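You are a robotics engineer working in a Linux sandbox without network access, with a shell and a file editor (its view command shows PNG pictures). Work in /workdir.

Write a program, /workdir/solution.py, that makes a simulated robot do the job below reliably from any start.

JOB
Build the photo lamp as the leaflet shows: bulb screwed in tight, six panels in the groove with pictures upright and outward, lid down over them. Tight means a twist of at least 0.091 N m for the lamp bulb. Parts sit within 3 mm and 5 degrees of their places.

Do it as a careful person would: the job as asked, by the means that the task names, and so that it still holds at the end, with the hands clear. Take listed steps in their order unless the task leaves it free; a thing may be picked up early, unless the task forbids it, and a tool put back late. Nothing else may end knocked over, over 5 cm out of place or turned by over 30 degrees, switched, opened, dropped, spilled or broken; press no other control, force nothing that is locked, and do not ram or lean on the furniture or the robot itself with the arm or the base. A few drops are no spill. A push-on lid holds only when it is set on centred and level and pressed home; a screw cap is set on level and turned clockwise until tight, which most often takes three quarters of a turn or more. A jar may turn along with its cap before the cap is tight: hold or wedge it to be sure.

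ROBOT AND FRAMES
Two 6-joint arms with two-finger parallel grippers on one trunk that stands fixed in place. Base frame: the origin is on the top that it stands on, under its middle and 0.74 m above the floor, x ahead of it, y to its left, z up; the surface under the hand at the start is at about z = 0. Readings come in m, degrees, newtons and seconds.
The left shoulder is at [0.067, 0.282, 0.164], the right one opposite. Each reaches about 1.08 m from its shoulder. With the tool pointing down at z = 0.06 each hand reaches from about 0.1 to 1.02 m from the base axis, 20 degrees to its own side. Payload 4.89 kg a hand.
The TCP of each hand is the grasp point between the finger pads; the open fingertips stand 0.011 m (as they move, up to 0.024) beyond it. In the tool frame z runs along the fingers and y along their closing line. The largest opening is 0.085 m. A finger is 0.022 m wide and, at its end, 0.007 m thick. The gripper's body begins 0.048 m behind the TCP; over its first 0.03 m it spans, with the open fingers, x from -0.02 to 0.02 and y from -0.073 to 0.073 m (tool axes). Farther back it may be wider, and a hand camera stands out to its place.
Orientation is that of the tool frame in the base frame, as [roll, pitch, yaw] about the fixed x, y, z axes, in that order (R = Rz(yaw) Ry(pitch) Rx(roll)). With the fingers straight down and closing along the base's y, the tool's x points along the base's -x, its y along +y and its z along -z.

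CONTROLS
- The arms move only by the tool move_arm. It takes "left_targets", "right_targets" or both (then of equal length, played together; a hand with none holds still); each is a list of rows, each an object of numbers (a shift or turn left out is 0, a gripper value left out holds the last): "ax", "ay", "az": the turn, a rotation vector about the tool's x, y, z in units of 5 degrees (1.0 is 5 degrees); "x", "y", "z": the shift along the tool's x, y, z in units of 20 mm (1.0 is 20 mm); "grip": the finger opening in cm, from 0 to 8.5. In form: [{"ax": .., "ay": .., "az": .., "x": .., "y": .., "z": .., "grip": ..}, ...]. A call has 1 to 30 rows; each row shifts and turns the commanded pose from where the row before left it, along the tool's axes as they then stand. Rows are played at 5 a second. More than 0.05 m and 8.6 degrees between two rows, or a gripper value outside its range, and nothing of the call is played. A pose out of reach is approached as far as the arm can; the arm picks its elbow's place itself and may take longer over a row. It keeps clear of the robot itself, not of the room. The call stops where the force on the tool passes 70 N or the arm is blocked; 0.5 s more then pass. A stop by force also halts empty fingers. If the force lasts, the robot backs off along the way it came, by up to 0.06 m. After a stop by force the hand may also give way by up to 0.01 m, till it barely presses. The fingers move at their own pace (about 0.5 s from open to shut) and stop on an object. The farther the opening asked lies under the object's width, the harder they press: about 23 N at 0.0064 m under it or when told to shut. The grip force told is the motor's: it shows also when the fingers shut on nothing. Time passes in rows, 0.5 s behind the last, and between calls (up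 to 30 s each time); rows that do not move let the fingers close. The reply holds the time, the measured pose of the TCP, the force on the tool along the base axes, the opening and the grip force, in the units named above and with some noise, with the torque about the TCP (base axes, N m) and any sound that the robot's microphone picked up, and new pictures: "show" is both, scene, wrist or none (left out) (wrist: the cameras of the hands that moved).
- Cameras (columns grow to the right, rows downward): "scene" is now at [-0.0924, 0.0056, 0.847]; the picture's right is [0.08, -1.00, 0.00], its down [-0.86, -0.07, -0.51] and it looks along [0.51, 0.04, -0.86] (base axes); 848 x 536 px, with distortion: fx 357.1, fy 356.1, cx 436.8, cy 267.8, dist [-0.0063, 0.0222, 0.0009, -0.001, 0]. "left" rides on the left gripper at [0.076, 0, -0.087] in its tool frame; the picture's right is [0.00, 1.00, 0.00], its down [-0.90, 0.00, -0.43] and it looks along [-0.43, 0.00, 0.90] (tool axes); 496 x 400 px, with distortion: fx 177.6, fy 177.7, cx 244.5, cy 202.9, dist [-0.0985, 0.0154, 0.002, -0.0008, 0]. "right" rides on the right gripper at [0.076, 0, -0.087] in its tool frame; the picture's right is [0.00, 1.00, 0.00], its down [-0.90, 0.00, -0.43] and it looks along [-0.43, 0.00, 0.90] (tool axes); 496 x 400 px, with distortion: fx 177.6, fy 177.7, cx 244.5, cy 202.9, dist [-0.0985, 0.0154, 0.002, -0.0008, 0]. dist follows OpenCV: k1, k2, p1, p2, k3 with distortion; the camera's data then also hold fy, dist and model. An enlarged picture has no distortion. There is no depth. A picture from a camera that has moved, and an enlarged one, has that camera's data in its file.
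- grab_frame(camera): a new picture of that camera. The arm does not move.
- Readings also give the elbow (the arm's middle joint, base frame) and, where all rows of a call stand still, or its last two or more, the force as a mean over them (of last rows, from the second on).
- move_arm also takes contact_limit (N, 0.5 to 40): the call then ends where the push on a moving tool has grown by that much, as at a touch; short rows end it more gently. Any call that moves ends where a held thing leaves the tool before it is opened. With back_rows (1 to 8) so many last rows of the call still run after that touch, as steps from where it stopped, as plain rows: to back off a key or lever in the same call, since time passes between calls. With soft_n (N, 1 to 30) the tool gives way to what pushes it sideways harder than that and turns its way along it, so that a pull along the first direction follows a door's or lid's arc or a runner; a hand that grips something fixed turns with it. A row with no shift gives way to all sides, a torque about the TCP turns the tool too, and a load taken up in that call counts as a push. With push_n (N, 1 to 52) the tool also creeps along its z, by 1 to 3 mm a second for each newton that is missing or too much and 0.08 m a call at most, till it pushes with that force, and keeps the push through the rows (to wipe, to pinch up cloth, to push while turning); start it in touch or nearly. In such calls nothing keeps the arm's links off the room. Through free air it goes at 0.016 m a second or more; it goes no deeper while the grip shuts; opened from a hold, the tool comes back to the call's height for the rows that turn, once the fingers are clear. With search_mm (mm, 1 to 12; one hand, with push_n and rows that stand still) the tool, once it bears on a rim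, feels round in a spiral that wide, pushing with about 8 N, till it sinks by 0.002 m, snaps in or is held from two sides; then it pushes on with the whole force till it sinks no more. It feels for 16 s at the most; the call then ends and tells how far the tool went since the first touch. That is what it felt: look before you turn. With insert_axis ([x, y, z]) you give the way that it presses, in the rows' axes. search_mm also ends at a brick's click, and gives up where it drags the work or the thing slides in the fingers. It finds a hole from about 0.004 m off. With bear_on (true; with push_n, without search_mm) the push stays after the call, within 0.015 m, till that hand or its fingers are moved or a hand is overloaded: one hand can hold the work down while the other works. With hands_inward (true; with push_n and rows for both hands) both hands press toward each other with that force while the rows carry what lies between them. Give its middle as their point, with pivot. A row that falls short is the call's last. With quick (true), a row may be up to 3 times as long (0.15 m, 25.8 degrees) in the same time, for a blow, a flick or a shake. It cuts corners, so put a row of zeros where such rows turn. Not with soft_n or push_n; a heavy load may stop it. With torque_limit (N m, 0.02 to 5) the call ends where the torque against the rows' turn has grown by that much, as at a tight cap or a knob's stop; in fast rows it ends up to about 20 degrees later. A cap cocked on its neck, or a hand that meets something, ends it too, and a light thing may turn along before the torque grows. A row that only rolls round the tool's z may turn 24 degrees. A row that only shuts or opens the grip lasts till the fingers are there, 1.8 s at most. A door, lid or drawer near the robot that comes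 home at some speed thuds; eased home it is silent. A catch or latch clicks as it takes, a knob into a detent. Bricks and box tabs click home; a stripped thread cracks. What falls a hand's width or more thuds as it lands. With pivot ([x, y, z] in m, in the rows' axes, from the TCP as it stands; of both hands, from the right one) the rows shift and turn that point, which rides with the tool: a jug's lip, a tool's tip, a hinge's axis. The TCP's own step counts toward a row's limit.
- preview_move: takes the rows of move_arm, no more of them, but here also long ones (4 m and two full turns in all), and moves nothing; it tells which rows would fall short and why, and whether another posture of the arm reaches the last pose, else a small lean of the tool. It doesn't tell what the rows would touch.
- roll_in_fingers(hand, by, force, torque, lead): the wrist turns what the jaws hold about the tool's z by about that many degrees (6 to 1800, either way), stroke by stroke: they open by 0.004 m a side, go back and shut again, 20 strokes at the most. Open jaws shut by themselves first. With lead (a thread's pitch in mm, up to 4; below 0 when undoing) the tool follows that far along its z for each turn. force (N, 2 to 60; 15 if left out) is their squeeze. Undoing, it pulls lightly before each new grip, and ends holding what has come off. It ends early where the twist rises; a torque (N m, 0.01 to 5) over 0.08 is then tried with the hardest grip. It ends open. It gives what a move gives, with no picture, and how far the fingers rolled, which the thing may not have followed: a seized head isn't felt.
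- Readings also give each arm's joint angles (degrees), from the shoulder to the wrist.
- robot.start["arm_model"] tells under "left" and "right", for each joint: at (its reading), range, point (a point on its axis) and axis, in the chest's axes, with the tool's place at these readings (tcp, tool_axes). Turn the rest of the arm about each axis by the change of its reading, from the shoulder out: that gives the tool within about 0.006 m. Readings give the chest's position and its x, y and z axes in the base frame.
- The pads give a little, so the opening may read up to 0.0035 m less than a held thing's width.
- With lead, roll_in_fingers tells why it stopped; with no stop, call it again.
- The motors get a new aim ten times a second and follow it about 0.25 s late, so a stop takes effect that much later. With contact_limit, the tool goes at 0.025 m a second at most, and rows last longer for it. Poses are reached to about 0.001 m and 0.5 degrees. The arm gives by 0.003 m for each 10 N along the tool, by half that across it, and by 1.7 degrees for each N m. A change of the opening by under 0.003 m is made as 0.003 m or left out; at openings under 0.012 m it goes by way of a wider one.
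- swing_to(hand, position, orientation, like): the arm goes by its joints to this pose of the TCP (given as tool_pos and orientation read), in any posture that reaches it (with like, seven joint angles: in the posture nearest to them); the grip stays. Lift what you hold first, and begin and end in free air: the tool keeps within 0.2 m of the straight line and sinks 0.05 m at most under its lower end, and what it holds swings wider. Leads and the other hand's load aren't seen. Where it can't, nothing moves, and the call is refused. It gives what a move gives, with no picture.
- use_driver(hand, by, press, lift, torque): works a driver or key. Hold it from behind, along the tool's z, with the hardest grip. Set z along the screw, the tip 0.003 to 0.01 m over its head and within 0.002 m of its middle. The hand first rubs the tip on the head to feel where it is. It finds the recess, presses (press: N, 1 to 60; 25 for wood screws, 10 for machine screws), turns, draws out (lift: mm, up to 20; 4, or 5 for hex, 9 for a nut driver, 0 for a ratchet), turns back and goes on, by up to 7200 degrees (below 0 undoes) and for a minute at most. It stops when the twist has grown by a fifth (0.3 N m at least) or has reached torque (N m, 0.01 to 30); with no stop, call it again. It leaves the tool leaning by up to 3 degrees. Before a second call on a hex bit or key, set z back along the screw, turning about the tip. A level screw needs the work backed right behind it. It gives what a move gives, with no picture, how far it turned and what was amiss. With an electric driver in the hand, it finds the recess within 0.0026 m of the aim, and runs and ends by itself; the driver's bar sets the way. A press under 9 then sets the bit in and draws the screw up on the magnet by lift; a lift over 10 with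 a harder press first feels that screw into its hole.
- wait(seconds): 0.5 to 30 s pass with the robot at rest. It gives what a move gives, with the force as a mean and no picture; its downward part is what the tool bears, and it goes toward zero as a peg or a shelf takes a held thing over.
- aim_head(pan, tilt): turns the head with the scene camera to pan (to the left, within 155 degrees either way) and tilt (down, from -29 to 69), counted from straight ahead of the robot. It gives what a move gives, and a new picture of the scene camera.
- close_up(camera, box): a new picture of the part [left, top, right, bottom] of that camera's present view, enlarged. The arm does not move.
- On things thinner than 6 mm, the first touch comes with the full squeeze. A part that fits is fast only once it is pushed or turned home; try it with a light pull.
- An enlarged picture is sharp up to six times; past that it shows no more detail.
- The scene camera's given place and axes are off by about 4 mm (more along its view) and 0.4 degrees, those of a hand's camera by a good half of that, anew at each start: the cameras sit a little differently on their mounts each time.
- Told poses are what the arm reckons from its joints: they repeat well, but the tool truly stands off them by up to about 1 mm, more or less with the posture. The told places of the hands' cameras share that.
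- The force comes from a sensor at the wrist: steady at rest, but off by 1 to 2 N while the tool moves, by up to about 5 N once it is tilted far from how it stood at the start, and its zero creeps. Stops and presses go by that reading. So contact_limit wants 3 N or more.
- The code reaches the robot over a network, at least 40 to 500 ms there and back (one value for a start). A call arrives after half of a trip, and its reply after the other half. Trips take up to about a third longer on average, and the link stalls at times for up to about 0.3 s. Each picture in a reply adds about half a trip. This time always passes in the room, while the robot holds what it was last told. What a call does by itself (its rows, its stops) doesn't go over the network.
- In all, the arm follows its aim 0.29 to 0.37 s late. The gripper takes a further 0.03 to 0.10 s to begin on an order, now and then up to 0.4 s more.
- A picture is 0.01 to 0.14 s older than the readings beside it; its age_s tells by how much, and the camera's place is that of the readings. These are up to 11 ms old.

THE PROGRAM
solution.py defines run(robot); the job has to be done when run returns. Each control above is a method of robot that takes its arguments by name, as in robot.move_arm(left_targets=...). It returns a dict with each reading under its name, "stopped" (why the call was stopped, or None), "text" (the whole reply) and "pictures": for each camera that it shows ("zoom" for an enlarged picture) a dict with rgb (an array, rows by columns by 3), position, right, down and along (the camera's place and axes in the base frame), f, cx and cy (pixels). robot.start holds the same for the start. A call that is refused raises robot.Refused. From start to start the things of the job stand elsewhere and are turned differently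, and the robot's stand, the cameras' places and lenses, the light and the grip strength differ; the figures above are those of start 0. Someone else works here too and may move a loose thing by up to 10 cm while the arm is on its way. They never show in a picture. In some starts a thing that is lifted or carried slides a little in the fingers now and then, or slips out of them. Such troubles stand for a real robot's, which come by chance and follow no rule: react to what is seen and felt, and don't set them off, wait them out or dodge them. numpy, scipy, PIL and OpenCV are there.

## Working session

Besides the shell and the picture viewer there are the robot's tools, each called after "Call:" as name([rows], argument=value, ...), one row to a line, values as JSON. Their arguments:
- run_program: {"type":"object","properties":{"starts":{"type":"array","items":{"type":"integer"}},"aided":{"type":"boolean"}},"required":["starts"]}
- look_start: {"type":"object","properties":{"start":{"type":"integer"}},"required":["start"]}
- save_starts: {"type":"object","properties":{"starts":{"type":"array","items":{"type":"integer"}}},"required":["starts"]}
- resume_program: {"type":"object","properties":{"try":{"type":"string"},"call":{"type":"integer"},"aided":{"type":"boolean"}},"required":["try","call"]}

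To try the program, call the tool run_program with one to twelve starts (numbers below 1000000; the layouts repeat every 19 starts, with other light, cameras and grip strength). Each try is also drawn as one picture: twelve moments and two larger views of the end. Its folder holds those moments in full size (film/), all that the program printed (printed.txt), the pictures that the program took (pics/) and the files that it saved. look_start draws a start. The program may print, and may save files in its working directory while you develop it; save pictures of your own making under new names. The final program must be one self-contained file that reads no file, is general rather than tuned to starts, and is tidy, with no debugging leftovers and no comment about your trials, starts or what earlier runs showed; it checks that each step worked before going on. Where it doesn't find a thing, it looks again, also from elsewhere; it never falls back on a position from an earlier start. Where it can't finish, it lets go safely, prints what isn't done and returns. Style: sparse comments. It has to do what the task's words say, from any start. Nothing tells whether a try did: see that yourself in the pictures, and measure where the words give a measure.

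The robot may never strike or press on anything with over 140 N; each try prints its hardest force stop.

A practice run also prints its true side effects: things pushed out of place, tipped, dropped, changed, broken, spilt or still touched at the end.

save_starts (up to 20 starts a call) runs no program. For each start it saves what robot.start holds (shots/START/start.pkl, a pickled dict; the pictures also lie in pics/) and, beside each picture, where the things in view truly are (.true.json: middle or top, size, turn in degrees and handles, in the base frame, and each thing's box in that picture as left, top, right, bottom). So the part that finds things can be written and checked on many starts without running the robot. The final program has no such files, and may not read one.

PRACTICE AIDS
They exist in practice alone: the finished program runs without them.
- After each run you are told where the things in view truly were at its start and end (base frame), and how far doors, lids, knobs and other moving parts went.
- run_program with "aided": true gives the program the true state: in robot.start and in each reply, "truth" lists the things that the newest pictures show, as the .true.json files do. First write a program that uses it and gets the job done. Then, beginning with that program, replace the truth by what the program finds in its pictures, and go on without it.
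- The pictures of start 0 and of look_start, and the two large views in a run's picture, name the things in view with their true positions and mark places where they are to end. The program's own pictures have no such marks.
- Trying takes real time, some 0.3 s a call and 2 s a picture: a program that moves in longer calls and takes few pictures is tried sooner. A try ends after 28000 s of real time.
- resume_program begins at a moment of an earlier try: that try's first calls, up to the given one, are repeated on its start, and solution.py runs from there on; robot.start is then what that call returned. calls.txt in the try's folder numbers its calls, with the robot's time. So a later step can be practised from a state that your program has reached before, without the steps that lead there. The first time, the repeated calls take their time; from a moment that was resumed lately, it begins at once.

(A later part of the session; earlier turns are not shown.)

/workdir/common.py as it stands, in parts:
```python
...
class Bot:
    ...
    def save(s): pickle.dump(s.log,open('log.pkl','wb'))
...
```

View /workdir/m1.png

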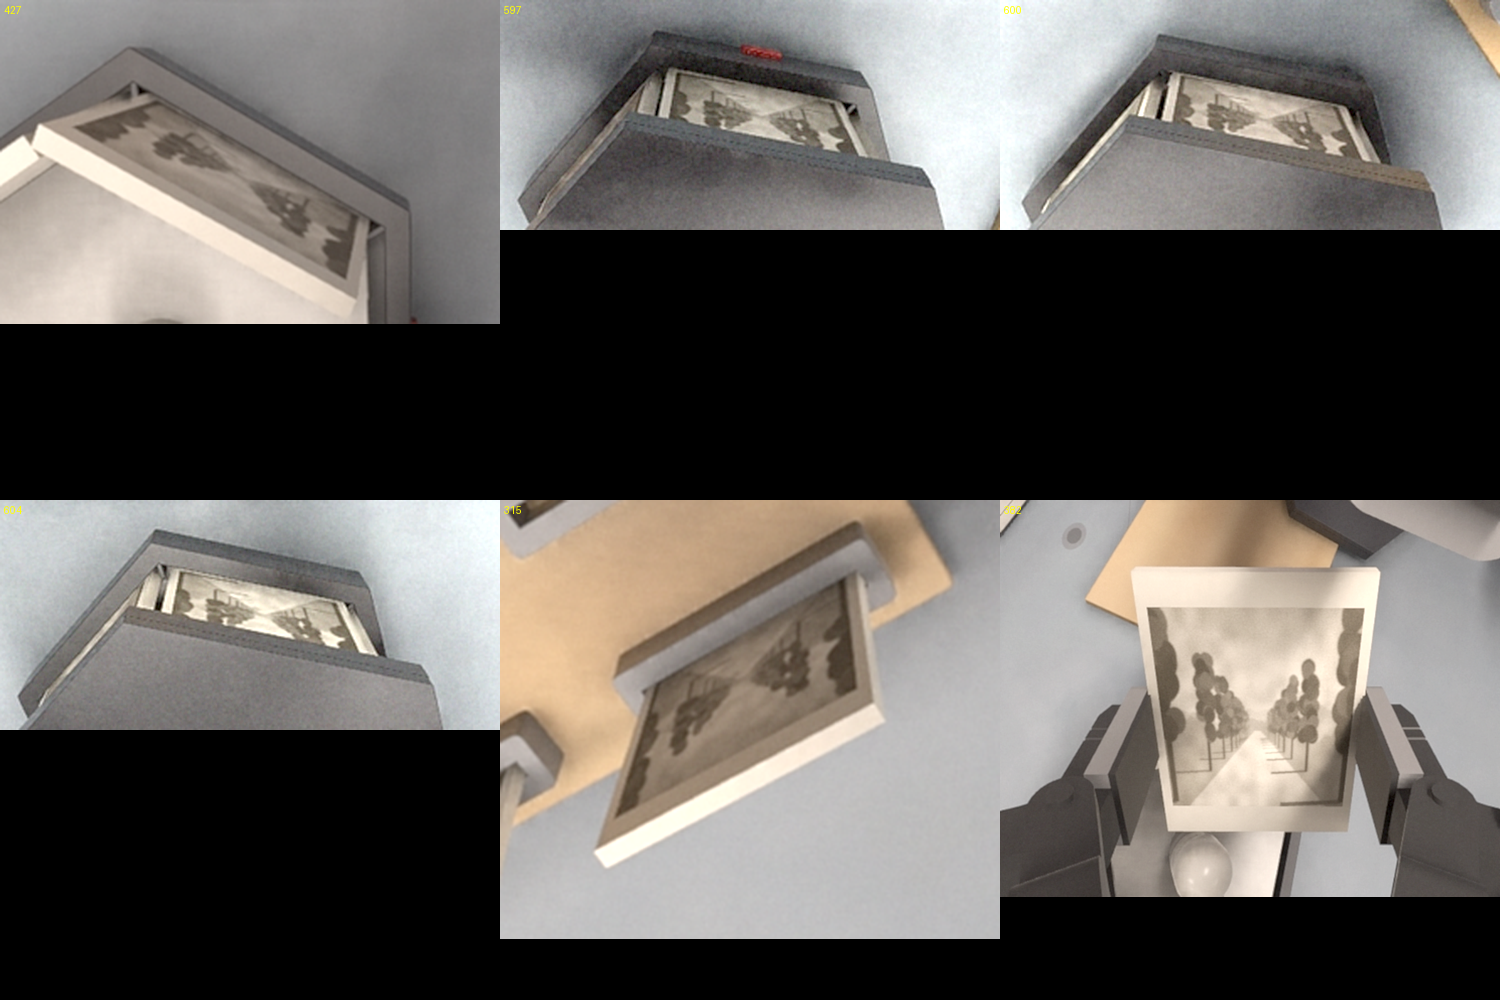

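```bash
cd /workdir && cat src/63_loose.py; ls runs/044_start115/pics | grep png | tail -8; ls runs/044_start115
```

```text
# ---------------------------------------------------------------- panels that have come loose

def side_grasp(face, along, tilt, flip):
    """Tool pose across a panel's width, coming from one of its faces, with the fingers' deepest part at `along`."""
    R = np.c_[-flip * face * Z, flip * X, -face * Y]
    return pinch(along * Z + 0.008 * np.sign(tilt) * R[:, 0], R, tilt, SIDE_DEPTH, PANEL[0])


SIDE_DEPTH = 0.008
SIDE_GRASPS = [side_grasp(face, along, tilt, flip) for tilt in (0, 15, -15, 30, -30, 45, -45)
               for along in (0.045, 0.032, 0.058, 0.018, 0.072, 0.008, 0.082) for face in (1, -1) for flip in (face, -face)]
CORNER_GRASPS = [shifted(G, [x, 0, z]) for x, z in product((0, 0.02, -0.02, 0.029, -0.029), (0.01, 0.024))
                 for G in PANEL_GRASPS]
END_FOR_END = pose(PANEL[2] * Z, turn(180 * Y))
FOOT_GRASPS = [END_FOR_END @ G for G in PANEL_GRASPS]


def span(G):
    """How wide a panel is between the fingers of this grasp."""
    return PANEL[np.abs(G[:2, 1]).argmax()]


def look_round(bench, place, offset, spread):
    """Pictures of a place on the bench from up to three sides."""
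    arms = (bench.left, bench.right)
    arm = next((arm for arm in arms if bench.fits(arm, [downward(place + 0.3 * Z, 0)])), arms[int(place[1] < 0)])
    views = []
    for swing in (0, 120, 120):
        with suppress(Blocked):
            bench.go(arm, bench.stand(arm, place, offset, swing), 0.085)
            views.append(bench.look(arm, place + corners([-spread, -spread, 0], [spread, spread, 0.07])))
            views[-1].hidden.append(leaflet_points(bench.leaflet))
    return views


def measure_loose(bench, place):
    """Measures a loose panel from nearby; it may have dropped into a groove or a holder."""
    views = look_round(bench, place, [0.04, 0, -0.19], 0.064)
    if len(views) < 2:
        return
    cover, T = search_panel(views, place, 0.024)
    results = [(*fit_panel(views, T), 0.55)] if cover > 0.1 else []
    results += [(*fit_panel(views, T, reaches=(8, 4, 2)), 0.45) for T in bench.vacancies()
                if gap(T, pose(place))[0] < 0.06 and panel_shows(views, T) > 0.7]
    for T, fit, _ in results: print("LOOSE", cover, middle_of(T), T[:3, 1], T[:3, 2], fit.share, fit.count)
    results = [(T, fit) for T, fit, least in results if fit.share > least and fit.count > 35]
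    if results:
        T = max(results, key=lambda result: result[1].share)[0]
        righting = read_panel(views, T)
        bench.loose.append((rested(T), False) if righting is None else (rested(T) @ righting, True))
        bench.clutter.append(find_ring(views[0], place, 0.09))


def locate_loose(bench):
    """Looks for the panels that are in no holder and no groove: where things went wrong, then all over the bench."""
    places = [middle_of(T) for T, _ in bench.loose] + [bench.mishap, bench.board[:3, 3], bench.base[:3, 3]]
    places += sorted(grid([0.2, 0.42], steps(0.5, 0.25), [0.0]), key=lambda place: np.linalg.norm(place - bench.mishap))
    bench.loose, bench.clutter = [], []
    for place in np.array(places) * [1, 1, 0]:
        views = look_round(bench, place, [0, 0, -0.3], 0.2)
        for _ in range(3 if len(views) > 1 else 0):
            cover, T = search_panel(views, place, 0.17)
            print("search", place, len(views), cover, middle_of(T))
            if cover < 0.08:
                break
            for view in views:
                view.hidden.append(panel_hull(T, 0.004))
            bench.clutter.append(find_wood(views, middle_of(T) * [1, 1, 0]))
            measure_loose(bench, middle_of(T) * [1, 1, 0])
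            if len(bench.panels()) == 6:
                return


def surroundings(bench, panel):
    """Points on the tops of the things that the fingers may meet beside this panel."""
    def disc(z):
        return np.vstack([outline(hexagon(r, z), 30)[:, :3] for r in np.arange(RIM, 0.01, -0.003)])

    board = [grid(steps(0.075, 0.003), steps(0.098, 0.003), [BOARD_Z])]
    board += [grid(steps(0.009, 0.003), steps(0.036, 0.003), [HOLDER_Z]) + h for h in HOLDERS]
    base = [disc(PLATE_Z)] + [circle(BULB_R, z, 20)[:, :3] for z in np.arange(PLATE_Z, BULB_HOME + BULB_LENGTH, 0.004)]
    parts = [apply(bench.board, np.vstack(board)), apply(bench.base, np.vstack(base)), leaflet_points(bench.leaflet, 0.008),
             grid(steps(0.2, 0.004), steps(0.2, 0.004), [0.0]) + middle_of(panel) * [1, 1, 0]]
    parts += bench.clutter + [skin_of(T) for T in bench.panels() if not np.allclose(T, panel)]
    if bench.lid is not None:
        parts.append(apply(bench.lid, np.vstack([disc(LID_TOP), circle(KNOB_R, KNOB_TOP, 20)[:, :3]])))
    points = np.vstack(parts)
    return points[np.linalg.norm(points - middle_of(panel), axis=1) < 0.21]


def seating_grasps(bench, arm, face):
    return [G for G in PANEL_GRASPS if clears(bench, arm, groove(bench.base, face) @ G, 0.006)]


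def loose_grasps(T):
    """Tool poses with their spans. Side grasps also come as for the panel rolled level about its lower long edge."""
    grasps = [(T @ G, span(G)) for G in PANEL_GRASPS + SIDE_GRASPS + FOOT_GRASPS]
    grasps += [(end @ G, PANEL[1]) for G in CORNER_GRASPS for end in (T, T @ END_FOR_END)]
    roll, edge = wrap(heading(T[2, 1::-1] * [1, -1]), 180), pose(-np.sign(T[2, 0]) * PANEL[0] / 2 * X)
    if 3 < abs(roll) < 30:
        grasps += [(T @ edge @ flat(0, 0, roll) @ inv(edge) @ G, PANEL[0]) for G in SIDE_GRASPS]
    return [(grasp, width) for grasp, width in grasps if grasp[2, 2] < -0.7]


def plan_loose(bench, T, points, seaters, margin=0.0015):
    """An arm, a grasp and its span, or None. A hand that takes the panel by its sides passes it to one of the seaters."""
    points = points[np.linalg.norm(points - middle_of(T), axis=1) < 0.15]
    for short, (grasp, width) in product((0, SIDE_DEPTH), loose_grasps(T)):
        by_sides = width == PANEL[0]
        if finger_room(backed(grasp, short * by_sides), points, width, width + SPARE) > margin:
            for arm in map(bench.other, seaters) if by_sides else seaters:
                if bench.fits(arm, [grasp, backed(grasp, 0.06), shifted(grasp, 0.06 * Z), shifted(grasp, 0.135 * Z)]):
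                    return arm, grasp, width
    return None


def pick_loose(bench, T, arm, grasp, width):
    """The fingers go down till they touch what the panel lies on. They lengthen as they shut, so they narrow above it."""
    bench.go(arm, shifted(backed(grasp, 0.06), 0.03 * Z), width + SPARE)
    arm.settle(backed(grasp, 0.06))
    arm.refused.append(grasp)
    if arm.feel(backed(grasp, 0.015), 4.0):
        raise Trouble("something is in the way of the fingers at the panel")
    if arm.feel(backed(grasp, -0.002), 4.0, 0.0015) and width == PANEL[0]:
        arm.move(backed(arm.aim, 0.003))
        arm.grip(width + 0.004)
        arm.feel(backed(arm.aim, -0.003), 4.0, 0.001)
    print("loose grasp", (inv(grasp) @ arm.tool)[:3, 3] * 1000, arm.read("wrist_force"))
    arm.close_on("panel", T, width)
    arm.refused.pop()
    centre_in_fingers(arm)
    bench.loose = [item for item in bench.loose if item[0] is not T]
    bench.waiting = [k for k in bench.waiting if not np.allclose(holder(bench.board, k), T)]
    out = shifted(arm.aim, 0.025 * Z)
    arm.play(route(arm.aim, out, step=0.004) + route(out, shifted(out, 0.11 * Z), step=0.015))


def drag_loose(bench, T, seaters):
    """Sets the shut fingers on a panel that can't be gripped and draws it towards open space; tells whether it could."""
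    points, skin = surroundings(bench, T), skin_of(T)
    tops = points[points[:, 2] > 0.003]

    def openness(way):
        return sum(cdist(skin[::7, :2] + share * way[:2], tops[:, :2]).min(1, initial=0.02).mean() for share in (0.2, 0.6, 1))

    ways = [turn(yaw * Z) @ X for yaw in range(0, 360, 20)]
    ways = [way for length in (0.045, 0.1) for way in sorted(length * np.array(ways), key=openness, reverse=True)[:6]]
    ways.sort(key=lambda way: (sum(np.linalg.norm(middle_of(T) + way - aim) < 0.02 for aim in bench.drags),
                               plan_loose(bench, shifted(T, way), points, seaters) is None))
    spot = middle_of(T) + PANEL[1] / 2 * Z if abs(T[2, 1]) > 0.75 else skin[skin[:, 2] > skin[:, 2].max() - 0.004].mean(0)
    for way, tilt, arm, yaw in product(ways, (0, 15, -15, 30, -30), (bench.left, bench.right), range(0, 360, 30)):
        first = pinch(spot, downward(spot, yaw)[:3, :3], tilt, 0.0, 0.0)
        path = [shifted(first, share * way + height * Z) for share, height in ((0, 0.08), (0, 0), (0.5, 0), (1, 0), (1, 0.08))]
        if all(finger_room(P, points, 0.0, 0.0) > 0.002 for P in path) and bench.fits(arm, path):
            print("DRAG", arm.name, way, tilt, yaw)
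            bench.drags.append(middle_of(T) + way)
            bench.go(arm, path[0], 0.0)
            if arm.feel(shifted(first, 0.008 * Z), 4.0) or not arm.feel(shifted(first, -0.006 * Z), 4.0, 0.0015):
                raise Trouble("the loose panel is not where it was")
            arm.wipe(way)
            show(arm, "wiped")
            arm.move(shifted(arm.aim, 0.08 * Z))
            return True
    return False


def fetch_loose(bench, face):
    """Picks up a loose panel, or one that it leans on. One that is hemmed in waits its turn, unless it is on the base;
    then it is drawn free or, failing that, gripped with no room to spare."""
    def take(panels, margin):
        for T, known in panels:
            plan = plan_loose(bench, T, surroundings(bench, T), seaters, margin)
            if plan:
                print("PLAN", plan[0].name, plan[2], (inv(T) @ plan[1])[:3, 3], plan[1][:3, 2], known, margin)
                bench.picture_known = known
                pick_loose(bench, T, *plan)
                return True
        return False

    seaters = [arm for arm in (bench.left, bench.right) if seating_grasps(bench, arm, face)]
    for may_drag in (True, True, True, False):
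        locate_loose(bench)
        last = all(hindered(bench, k) for k in bench.waiting)
        leaned_on = [(holder(bench.board, k), True) for k in bench.waiting if last]
        if take(bench.loose + leaned_on, 0.0015):
            return
        urgent = [(T, known) for T, known in bench.loose
                  if last or cdist(skin_of(T), [bench.base[:3, 3] + (PLATE_Z + 0.01) * Z]).min() < RIM]
        if not (may_drag and any(drag_loose(bench, T, seaters) for T, _ in urgent)):
            break
    if not take(urgent + leaned_on, -0.001) and not bench.waiting:
        raise Trouble("can't get at the loose panel" if bench.loose else "can't find the missing panel")


def centre_in_fingers(arm):
    """Closing fingers centre a panel, and turn it flat if they close on its faces."""
    if arm.thickness == PANEL[1]:
        arm.held = pose(R=align(arm.held[:3, 1], np.sign(arm.held[1, 1]) * Y)) @ arm.held
    arm.held = shifted(arm.held, -middle_of(arm.held)[1] * Y)


def see_held_panel(bench, arm):
    """Measures the panel, which may have slid or swung round in the fingers; gives the pictures if it showed clearly."""
    by_faces = arm.thickness == PANEL[1]
    box = corners([-0.05, -0.004, -0.01], [0.05, 0.004, 0.1])
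    space = np.vstack([apply(T, box) for T in arm.slides(0.05 if by_faces else 0.01)])
    own, side = views = [bench.look(watcher, space, past=("load", "panels", "bulb")) for watcher in (arm, bench.other(arm))]
    side.hidden = own.own if by_faces else []
    shifts = grid(steps(0.03, 0.002), [0.0], np.arange(-0.01, 0.06, 0.002)) @ arm.tool[:3, :3].T
    matches = []
    for T in (arm.tool @ pose(R=turn(swing * Y)) @ arm.held for swing in steps(30, 3)):
        score, _, shift = side.best_shift([placed(T, panel_outline(T, side.eye))], shifts, brightness, 2.5, signed=False)
        matches.append((score, shifted(T, shift)))
    guesses = [T for _, T in sorted(matches, key=lambda match: match[0])[-4:]]
    guesses += [arm.tool @ shifted(arm.held, shift) for shift in grid(steps(0.006, 0.003), [0.0], steps(0.009, 0.003))]
    slack = (0.003, 0.0001, 0.003, 0.2, 4, 0.2) if by_faces else (0.0002, 0.003, 0.003, 4, 0.5, 3)
    return views if arm.accept(fit_panel(views, T, slack, (12, 6, 3, 2)) for T in guesses) else []


def show_held_panel(bench, arm):
    """Shows the faces to the other hand's camera till it is clear how the panel is held, and where the picture's top is."""
    shows = [backed(side_grasp(face, 0.045, tilt, flip), 0.03) for tilt in (40, 15) for flip in (1, -1) for face in (1, -1)]
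    for G in sorted(shows, key=lambda G: (arm.held @ G)[2, 2] > 0.1):
        with suppress(Blocked):
            bench.meet(arm, [G])
            views = see_held_panel(bench, arm)
            righting = read_panel(views, arm.thing)
            if righting is not None:
                arm.held, bench.picture_known = arm.held @ righting, True
            if views and bench.picture_known:
                return


def pass_panel(bench, giver, face):
    """From its sides the other hand takes the panel by the top, or else by the foot; from an end by the sides."""
    taker = bench.other(giver)
    grasps = seating_grasps(bench, taker, face) + FOOT_GRASPS[:2] if giver.thickness == PANEL[0] else SIDE_GRASPS[:20]
    G = bench.meet(giver, [G for G in grasps if giver.room_for(G, span(G)) > 0.001])
    print("PASS", taker.name, G[:3, 3], G[:3, 2])
    see_held_panel(bench, giver)
    taker.take_from(giver, G, span(G))
    centre_in_fingers(taker)
    return taker


def take_by_top(bench, face):
    """Passes the held panel between the hands till one holds it as it needs to for this groove; else lays it down."""
    arm = bench.carrier()
    with suppress(Blocked):
        for passes in range(6):
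            if not (passes and bench.picture_known):
                show_held_panel(bench, arm)
            G = inv(arm.held)
            by_top = bench.picture_known and arm.thickness == PANEL[1] and G[2, 2] < 0 and abs(G[0, 3]) < 0.008
            if by_top and clears(bench, arm, groove(bench.base, face) @ G, 0.002):
                return arm
            arm = pass_panel(bench, arm, face)
    bench.set_down(arm)
    raise Trouble("can't get hold of the panel by its top")


def fit_a_panel(bench):
    """The three sides opposite the switch come first."""
    face = next(face for face in (bench.switch + np.array([3, 2, 4, 1, 5, 0])) % 6 if face not in bench.filled)
    if bench.carrier() is None and len(bench.filled) + len(bench.waiting) < 6:
        fetch_loose(bench, face)
    if bench.carrier():
        return seat_panel(bench, take_by_top(bench, face), face, False)
    arm, k, G = plan_panel(bench, face)
    print("PANEL", face, arm.name, k, turn_of(G[:3, :3]))
    bench.picture_known = True
    seat_panel(bench, arm, face, pick_panel(bench, arm, k, G))


790_zoom.png
794_zoom.png
797_zoom.png
800_zoom.png
803_zoom.png
808_zoom.png
810_left.png
812_right.png
calls.txt
film
film.png
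out.txt
pics
printed.txt
solution.py
state0.pkl
state128.pkl
state161.pkl
state182.pkl
state199.pkl
state303.pkl
state31.pkl
state339.pkl
state378.pkl
state418.pkl
state457.pkl
state484.pkl
state509.pkl
state532.pkl
state556.pkl
state580.pkl
state604.pkl
state627.pkl
state651.pkl
state676.pkl
state699.pkl
state723.pkl
views.pkl
```

```bash
cd /workdir && python - <<'P'
import glob
from PIL import Image, ImageDraw
f=sorted(glob.glob('runs/044_start115/pics/*_zoom.png'),key=lambda p:int(p.split('/')[-1].split('_')[0]))
f=f[-6:]
W=Image.new('RGB',(3*496,2*400))
for k,p in enumerate(f):
    im=Image.open(p).convert('RGB'); im.thumbnail((496,400))
    ImageDraw.Draw(im).text((4,4),f"{p[-12:-9]}",fill=(255,255,0)); W.paste(im,((k%3)*496,(k//3)*400))
W.save('m1.png')
P
```

```text
(no output)
```

View /workdir/m1.png

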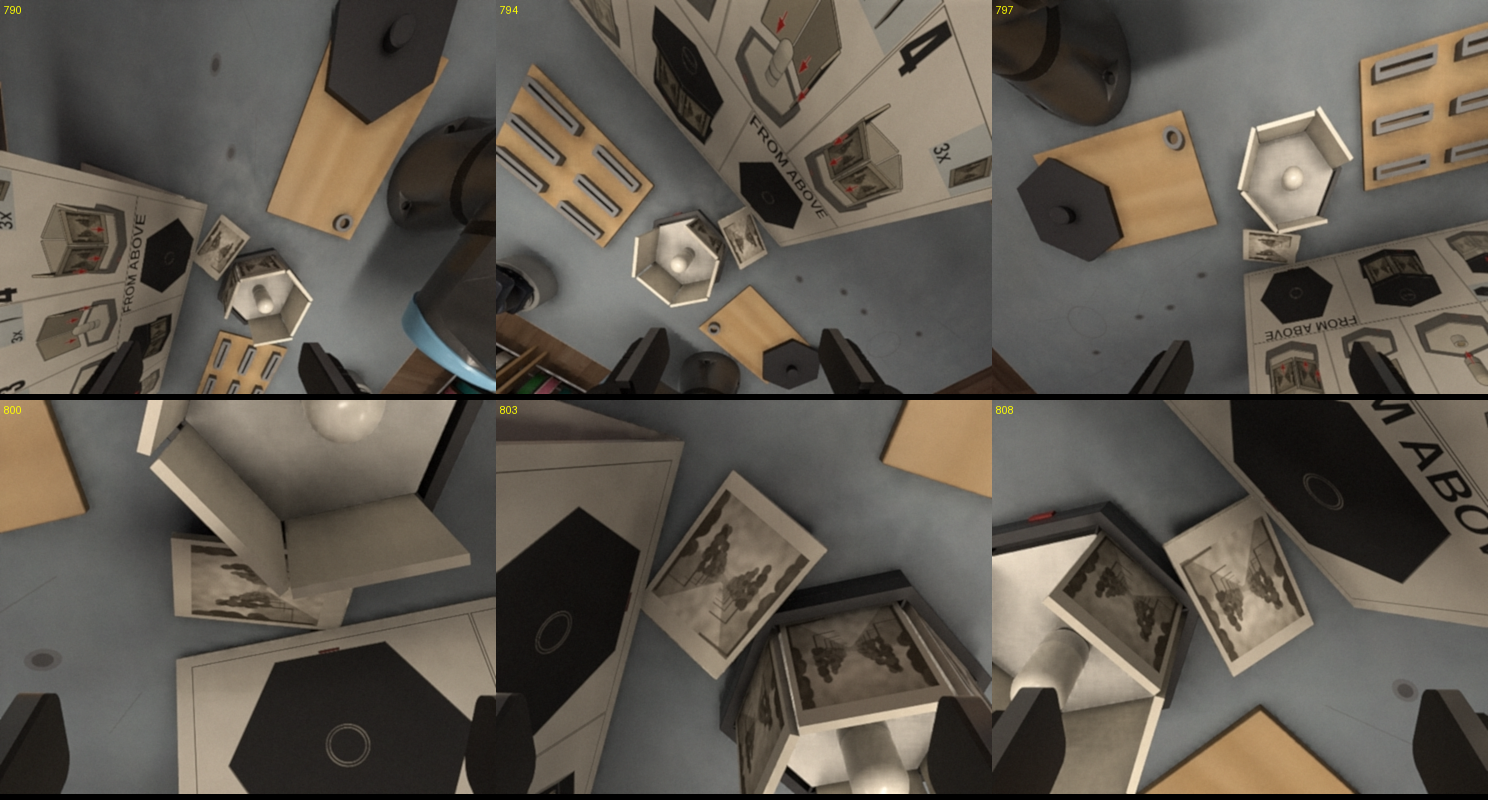

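```bash
cd /workdir && cat src/90_dev.py; cat t41.py | head -40; cat src/40_bench.py
```

```text
import pickle, builtins, os, traceback
LOG=[];CALLS=[0];NOW={}
def print(*a):
    with open('out.txt','a') as f: builtins.print(*a,file=f)
np.set_printoptions(precision=4,suppress=True,linewidth=200,legacy='1.25')
def show(arm,tag=''):
    L=arm.readings;h=arm.name
    extra=[l[:150] for l in L['text'].split('\n') if l and not l.startswith(('left_','right_','time','chest','head pan','stops so','truth','left joints allow','right joints allow','stopped'))]
    print('  #%d'%CALLS[0],tag,h[0],'t',L['time'],L[h+'_tool_pos'],'err',np.round((arm.tool-arm.aim)[:3,3]*1000,1),np.round(turn_of(arm.tool[:3,:3]@arm.aim[:3,:3].T),1),'F',L[h+'_wrist_force'],'T',L[h+'_ft_torque'][2],'w',L[h+'_grip_width'],L[h+'_gripper_force'],(L['stopped'] or '')[:150],extra or '')
_follow,_look,_grip=Arm.follow,Bench.look,Arm.grip
def follow(self,*a,**k):
    try: return _follow(self,*a,**k)
    finally: show(self,'go')
def grip(self,*a,**k):
    r=_grip(self,*a,**k);show(self,'grip');return r
def look(self,arm,*a,**k):
    v=_look(self,arm,*a,**k)
    d=dict(v.__dict__);d['rgb']=v.rgb.astype(np.uint8);d['hand']=arm.name;d['mount']=arm.mount.copy();d['width']=arm.width;d['held']=arm.held if arm.load else None;d['tool']=arm.tool
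    d['state']={k:(list(x) if isinstance(x,list) else x) for k,x in self.__dict__.items() if k not in('left','right')}
    print('  look',len(LOG),arm.name);LOG.append(1)
    with open('views.pkl','ab') as f: pickle.dump(d,f)
    return v
Arm.follow,Bench.look,Arm.grip=follow,look,grip
class Counted:
    def __init__(s,r): s.r=r;s.start=r.start;s.Refused=r.Refused
    def __getattr__(s,n):
        f=getattr(s.r,n)
        def g(*a,**k):
            CALLS[0]+=1;return f(*a,**k)
        return g
def checkpoint(bench,tag=''):
    d={k:v for k,v in bench.__dict__.items() if k not in('left','right')}
    arms={a.name:{k:v for k,v in a.__dict__.items() if k not in('robot','readings')} for a in (bench.left,bench.right)}
    pickle.dump((d,arms,CALLS[0]),open(f'state{CALLS[0]}.pkl','wb'));print('CHECKPOINT',CALLS[0],tag)
def restore(robot,blob):
    import base64,zlib
    d,arms,n=pickle.loads(zlib.decompress(base64.b64decode(blob)));CALLS[0]=n
    b=Bench.__new__(Bench);b.__dict__.update(d);readings=dict(robot.start)
    for n,x in arms.items():
        a=Arm.__new__(Arm);a.__dict__.update(x);a.robot=robot;a.readings=readings;setattr(b,n,a)
    return b
from dev import *
rows=[]
for run,s in ((40,82),(40,83),(40,84),(41,89),(43,97),(43,107)):
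    vs=load(run,s)[-3:];B=vs[-1].state['base'];row=[]
    for f in range(6):
        T=groove(B,f);v=max(vs,key=lambda v:apply(inv(T),v.eye)[1])
        zz,xx=np.meshgrid(np.linspace(.092,0,150),np.linspace(.031,-.031,100),indexing='ij')
        P=apply(T,np.stack([xx,0*xx+.002,zz],-1))
        im=v.colours(P);row.append(np.clip(im*220/np.percentile(im,98),0,255).astype(np.uint8))
    rows+=row
sheet(rows,12)
# ---------------------------------------------------------------- the bench

MAST = beads([0, 0, 0], [0, 0, 0.8], 0.045)
PANEL_BALLS = np.vstack([beads([-0.0275, 0, z], [0.0275, 0, z], 0.004) for z in (0.004, 0.03, 0.06, 0.088)])
BULB_BALLS = beads(0.01 * Z, DOME * Z, BULB_R)
LID_BALLS = np.vstack([np.c_[outline(hexagon(r, 0.006), 5)[:, :3], np.full(30, 0.008)] for r in (0.03, 0.06)]
                      + [[0, 0, 0.022, 0.014]])
BASE_BALLS = np.c_[outline(hexagon(0.055, 0.012), 5)[:, :3], np.full(30, 0.012)]
LOOKOUTS = [(0.33, -0.2), (0.33, 0.1), (0.3, -0.38), (0.42, -0.05), (0.25, -0.05)]
HIGH = 0.38
WAYPOINTS = grid([0.2, 0.3, 0.4], steps(0.5, 0.125), [0.18, 0.25, HIGH])


class Bench:
    """Keeps track of the things on the bench and moves the arms among them."""

    def __init__(self, robot):
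        readings = dict(robot.start)
        self.left, self.right = (Arm(robot, name, readings) for name in ("left", "right"))
        self.base = self.board = self.lid = self.bulb = self.leaflet = self.switch = None
        self.waiting = list(range(len(HOLDERS)))
        self.filled, self.loose, self.clutter, self.failed, self.drags = [], [], [], [], []
        self.turned = self.mishap = None
        self.picture_known = True
        self.tight = self.closed = False

    def other(self, arm):
        return self.right if arm is self.left else self.left

    def carrier(self):
        return next((arm for arm in (self.left, self.right) if arm.load), None)

    def standing(self):
        waiting = [holder(self.board, k) for k in self.waiting] if self.board is not None else []
        return waiting + [groove(self.base, face) for face in self.filled]

    def vacancies(self):
        return ([holder(self.board, k) for k in range(6) if k not in self.waiting]
                + [groove(self.base, face) for face in range(6) if face not in self.filled])

    def panels(self):
        return self.standing() + [T for T, _ in self.loose]

    def bulb_pose(self):
        return self.bulb if self.turned is None else self.base @ pose(BULB_HOME * Z)

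    def obstacles(self, arm, beside=None):
        """Balls that fill all the arm must keep off; the other hand is at `beside`, else where it is now."""
        other = self.other(arm)
        beside = other.aim if beside is None else beside
        parts = [MAST, other.body(beside), carried(beside, self.fingers(other))]
        things = [(self.base, BASE_BALLS), (self.lid, LID_BALLS), (self.bulb_pose(), BULB_BALLS)]
        parts += [carried(T, balls) for T, balls in things + [(T, PANEL_BALLS) for T in self.panels()] if T is not None]
        if self.leaflet is not None:
            points = leaflet_points(self.leaflet, 0.025)
            parts.append(np.c_[points, np.full(len(points), 0.012)])
        return np.vstack(parts)

    @staticmethod
    def fingers(arm):
        balls = {"panel": PANEL_BALLS, "bulb": BULB_BALLS, "lid": LID_BALLS}
        return FINGERS if arm.load is None else np.vstack([FINGERS, carried(arm.held, balls[arm.load])])

    @staticmethod
    def berth(arm):
        return downward([0.5, 0.29 * arm.side, 0.44], -60 * arm.side)

    def fits(self, arm, poses, margin=0.004, extra=np.zeros((0, 4))):
        """Whether the arm can stand at all these poses while the other one is parked."""
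        obstacles = self.obstacles(arm, self.berth(self.other(arm)))
        return all(arm.reaches(T, 2) and arm.room(T, obstacles, extra).min() > margin for T in poses)

    def stand(self, arm, place, offset, swing=0):
        """An upright tool pose at this offset (tool axes) from a place, turned by about `swing` from the present one."""
        wish = heading(-arm.aim[:3, 0]) + swing
        for yaw in sorted(range(-180, 180, 15), key=lambda yaw: abs(wrap(yaw - wish))):
            T = downward(place, yaw) @ pose(offset)
            if self.fits(arm, [T], 0.01):
                return T
        raise Blocked(f"the {arm.name} arm can't get over {place.round(3)}")

    def travel(self, arm, goal, grip=None):
        """Goes straight to the goal where that is clear, else over the top or by a detour."""
        arm.rebase()
        obstacles, extra, start = self.obstacles(arm), self.fingers(arm), arm.aim
        need = np.minimum(np.minimum(arm.room(start, obstacles, extra), arm.room(goal, obstacles, extra)) - 0.003, 0.015)

        def raised(T, z):
            return shifted(T, max(z - T[2, 3], 0) * Z)

        def ways():
            yield []
            for z in (0.16, 0.22, 0.3, HIGH):
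                yield [raised(start, z), raised(goal, z)]
            for place in WAYPOINTS[cdist(WAYPOINTS, [start[:3, 3], goal[:3, 3]]).sum(1).argsort()]:
                for via in (pose(place, goal[:3, :3]), pose(place, start[:3, :3]), downward(place, 0)):
                    for first, last in product((place[2], 0), repeat=2):
                        yield [raised(start, first), via, raised(goal, last)]

        for stops in ways():
            if all(arm.reaches(T) and np.all(arm.room(T, obstacles, extra) > need) for T in stops):
                poses = arm.way([start, *stops, goal])
                if poses and all(np.all(arm.room(T, obstacles, extra) > need) for T in poses):
                    return arm.play(poses, grip)
        raise Blocked(f"the {arm.name} arm has no clear way to {goal[:3, 3].round(3)}")

    def park(self, arm):
        if gap(arm.aim, self.berth(arm))[0] > 0.01:
            self.travel(arm, self.berth(arm))

    def go(self, arm, goal, grip=None):
        self.park(self.other(arm))
        self.travel(arm, goal, grip)

    def set_down(self, arm):
        """Lowers what the hand holds onto a clear part of the bench and lets go."""
        obstacles = self.obstacles(arm, self.berth(self.other(arm)))
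        spots = grid(np.arange(0.15, 0.46, 0.03), steps(0.45, 0.03), [0.0], [0.0])
        for spot in spots[np.argsort(-np.minimum(distances(obstacles, spots), 0.15), kind="stable")]:
            T = downward(spot[:3] + 0.16 * Z, heading(-arm.aim[:3, 0]))
            if self.fits(arm, [T, shifted(T, -0.12 * Z)]):
                self.go(arm, T)
                arm.feel(shifted(T, -0.135 * Z), 4.0)
                arm.let_go(min(arm.width + 0.013, 0.085))
                return arm.move(backed(arm.aim, 0.08))

    def plan_meeting(self, giver, grasps):
        """The giver's pose and the taker's grasp for passing a thing on, both hands slanting down towards each other."""
        taker = self.other(giver)
        for G in grasps:
            D = giver.held @ G
            if distances(HAND, carried(D, HAND)).min() < 0:
                continue
            down, across = unit(D[:3, 2] + Z + 1e-6 * X), unit(D[:3, 2] - Z)
            R = np.c_[-Z, -taker.side * Y, -taker.side * X] @ np.c_[down, across, np.cross(down, across)].T
            for place, swing in product(grid([0.30, 0.25, 0.35], [-0.05, -0.12, 0.05], [0.18, 0.22, 0.27]), (0, 20, -20)):
                T = pose(place, turn(swing * Z) @ R)
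                if (self.fits(giver, [T, backed(T, 0.06)], 0.012, self.fingers(giver))
                        and self.fits(taker, [T @ D, backed(T @ D, 0.07)], 0.012)):
                    return T, G
        raise Blocked(f"there is no room to pass the {giver.load} to the other hand")

    def meet(self, giver, grasps):
        """Brings the empty hand up to what the giver holds; tells for which of the grasps."""
        T, G = self.plan_meeting(giver, grasps)
        self.go(giver, T)
        self.travel(self.other(giver), backed(T @ giver.held @ G, 0.06), 0.085)
        return G

    def look(self, arm, points=None, *, past=()):
        """A picture that knows what the tall things and the hand's load hide, but for those named in `past`."""
        view = arm.look(points)
        if "load" not in past and arm.load is not None:
            view.own.append({"panel": panel_hull, "bulb": bulb_hull, "lid": lid_hull}[arm.load](arm.thing))
        return self.screen(view, past)

    def screen(self, view, past=()):
        view.hidden = []
        if "panels" not in past:
            view.hidden += [panel_hull(T, 0.005, 0.021) for T in self.standing()]
            view.hidden += [panel_hull(T, 0.002) for T, _ in self.loose]
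        if "bulb" not in past and self.bulb_pose() is not None:
            view.hidden.append(bulb_hull(self.bulb_pose()))
        return view

    def overviews(self, arm):
        """Whole pictures of the bench, from one place after another."""
        for x, y in LOOKOUTS:
            spot = downward([x, y, 0.35], 0)
            if self.fits(arm, [spot]):
                self.go(arm, spot)
                yield self.look(arm, past=("panels", "bulb"))

    def mask(self, view, but=None):
        """Hides the known things in a picture, so that the others stand out."""
        hulls = {"base": (self.base, base_hull), "board": (self.board, board_hull), "lid": (self.lid, lid_hull),
                 "leaflet": (self.leaflet, leaflet_points)}
        view.hidden += [hull(T) for name, (T, hull) in hulls.items() if T is not None and name != but]
        return view

    def survey(self):
        for arm in (self.left, self.right):
            arm.move(shifted(arm.aim, (HIGH - arm.aim[2, 3]) * Z), step=0.04)
        finders = {"leaflet": find_leaflet, "base": find_base, "board": find_board, "lid": find_lid}
        for view in self.overviews(self.right):
            for name, find in finders.items():
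                if getattr(self, name) is None:
                    setattr(self, name, find(self.mask(view)))
            missing = [name for name in finders if getattr(self, name) is None]
            if not missing:
                return
        raise Trouble("can't find the " + " or the ".join(missing))

    def search(self, arm, name, find):
        for view in self.overviews(arm):
            found = find(self.mask(view, name))
            if found is not None:
                return found
        raise Trouble(f"can't find the {name}")

    def accept_base(self, view, B, **how):
        """Takes over the base's pose if the picture shows it near B."""
        before = self.base
        self.base = same_way(B, before, 60)
        B, fit = fit_base(self.screen(view), self.base, self.filled, **how)
        print("base", (B - before)[:2, 3] * 1000, heading(B[:3, 0]), fit.share, fit.count)
        found = fit.share > 0.55 and fit.count > 20
        self.base = B if found else before
        return found

    def see_base(self, arm, view=None):
        """Measures the base from where the hand is; tells whether it could do so without moving."""
        view = view or self.look(arm, base_hull(self.base))
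        if self.accept_base(view, self.base, slack=(0.0007, 0.0007, 0.7), reaches=(3, 2)):
            return True
        edges = base_outline(self.base, view.eye, self.filled)[0]
        if self.accept_base(view, nearest_match(self.screen(view), self.base, edges, brightness)):
            return True
        for view in self.overviews(arm):
            for B in base_guesses(self.mask(view, "base")):
                if self.accept_base(view, B):
                    return False
        raise Trouble("can't find the base")

    def see_board(self, arm):
        """Measures the panel board from where the hand is; tells whether it was where it had been."""
        D, fit = track_board(self.look(arm, board_hull(self.board)), self.board)
        print("board", D[:2, 3], heading(D[:3, 0]), fit.share, fit.count)
        if fit.share > 0.45 and fit.count > 20:
            self.board = D
            return True
        self.board = self.search(arm, "board", find_board)
        return False

    def calibrate(self, arm):
        """Looks at the base from four sides to learn how the camera sits and how it renders white, and where the switch is."""
        for _ in range(4):
            if arm.calibrated:
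                return
            views, bases = [], []
            ahead = -arm.side * arm.solve(downward(self.base[:3, 3] + 0.15 * Z, 0))[0][0]
            for yaw, z in ((-135, 0.17), (-45, 0.135), (45, 0.17), (135, 0.135)):
                spots = [downward(self.base[:3, 3] + z * Z, ahead + yaw) @ pose([0.02, 0, -up]) for up in (0, 0.04, 0.08)]
                spot = next((T for T in spots if self.fits(arm, [T], 0.012)), None)
                if spot is None:
                    continue
                self.go(arm, spot, 0.085)
                view = self.look(arm, base_hull(self.base))
                fits = (fit_plate(view, same_way(B, self.base, 60)) for B in base_guesses(view, (self.base[:3, 3], 0.11)))
                B = next((B for B in fits if B is not None), None)
                if B is None:
                    self.base = same_way(self.search(arm, "base", find_base), self.base, 60)
                    break
                self.base = flat(*B[:2, 3], heading(B[:3, 0]))
                views.append(view)
                bases.append(B)
            if len(views) >= 3:
                mount, base, miss = calibrate(views, bases)
                print("calibrated", arm.name, mount, base[:3, 3], heading(base[:3, 0]), miss)
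                if miss < 0.8:
                    plate = apply(base, circle(0.035, PLATE_Z, 40)[:, :3])
                    arm.mount, self.base = mount, base
                    arm.white = np.median(np.vstack([view.colours(plate) for view in views]), axis=0)
                    self.switch = switch_face(views, base)
        if not arm.calibrated:
            raise Trouble(f"can't calibrate the {arm.name} camera on the base")
```

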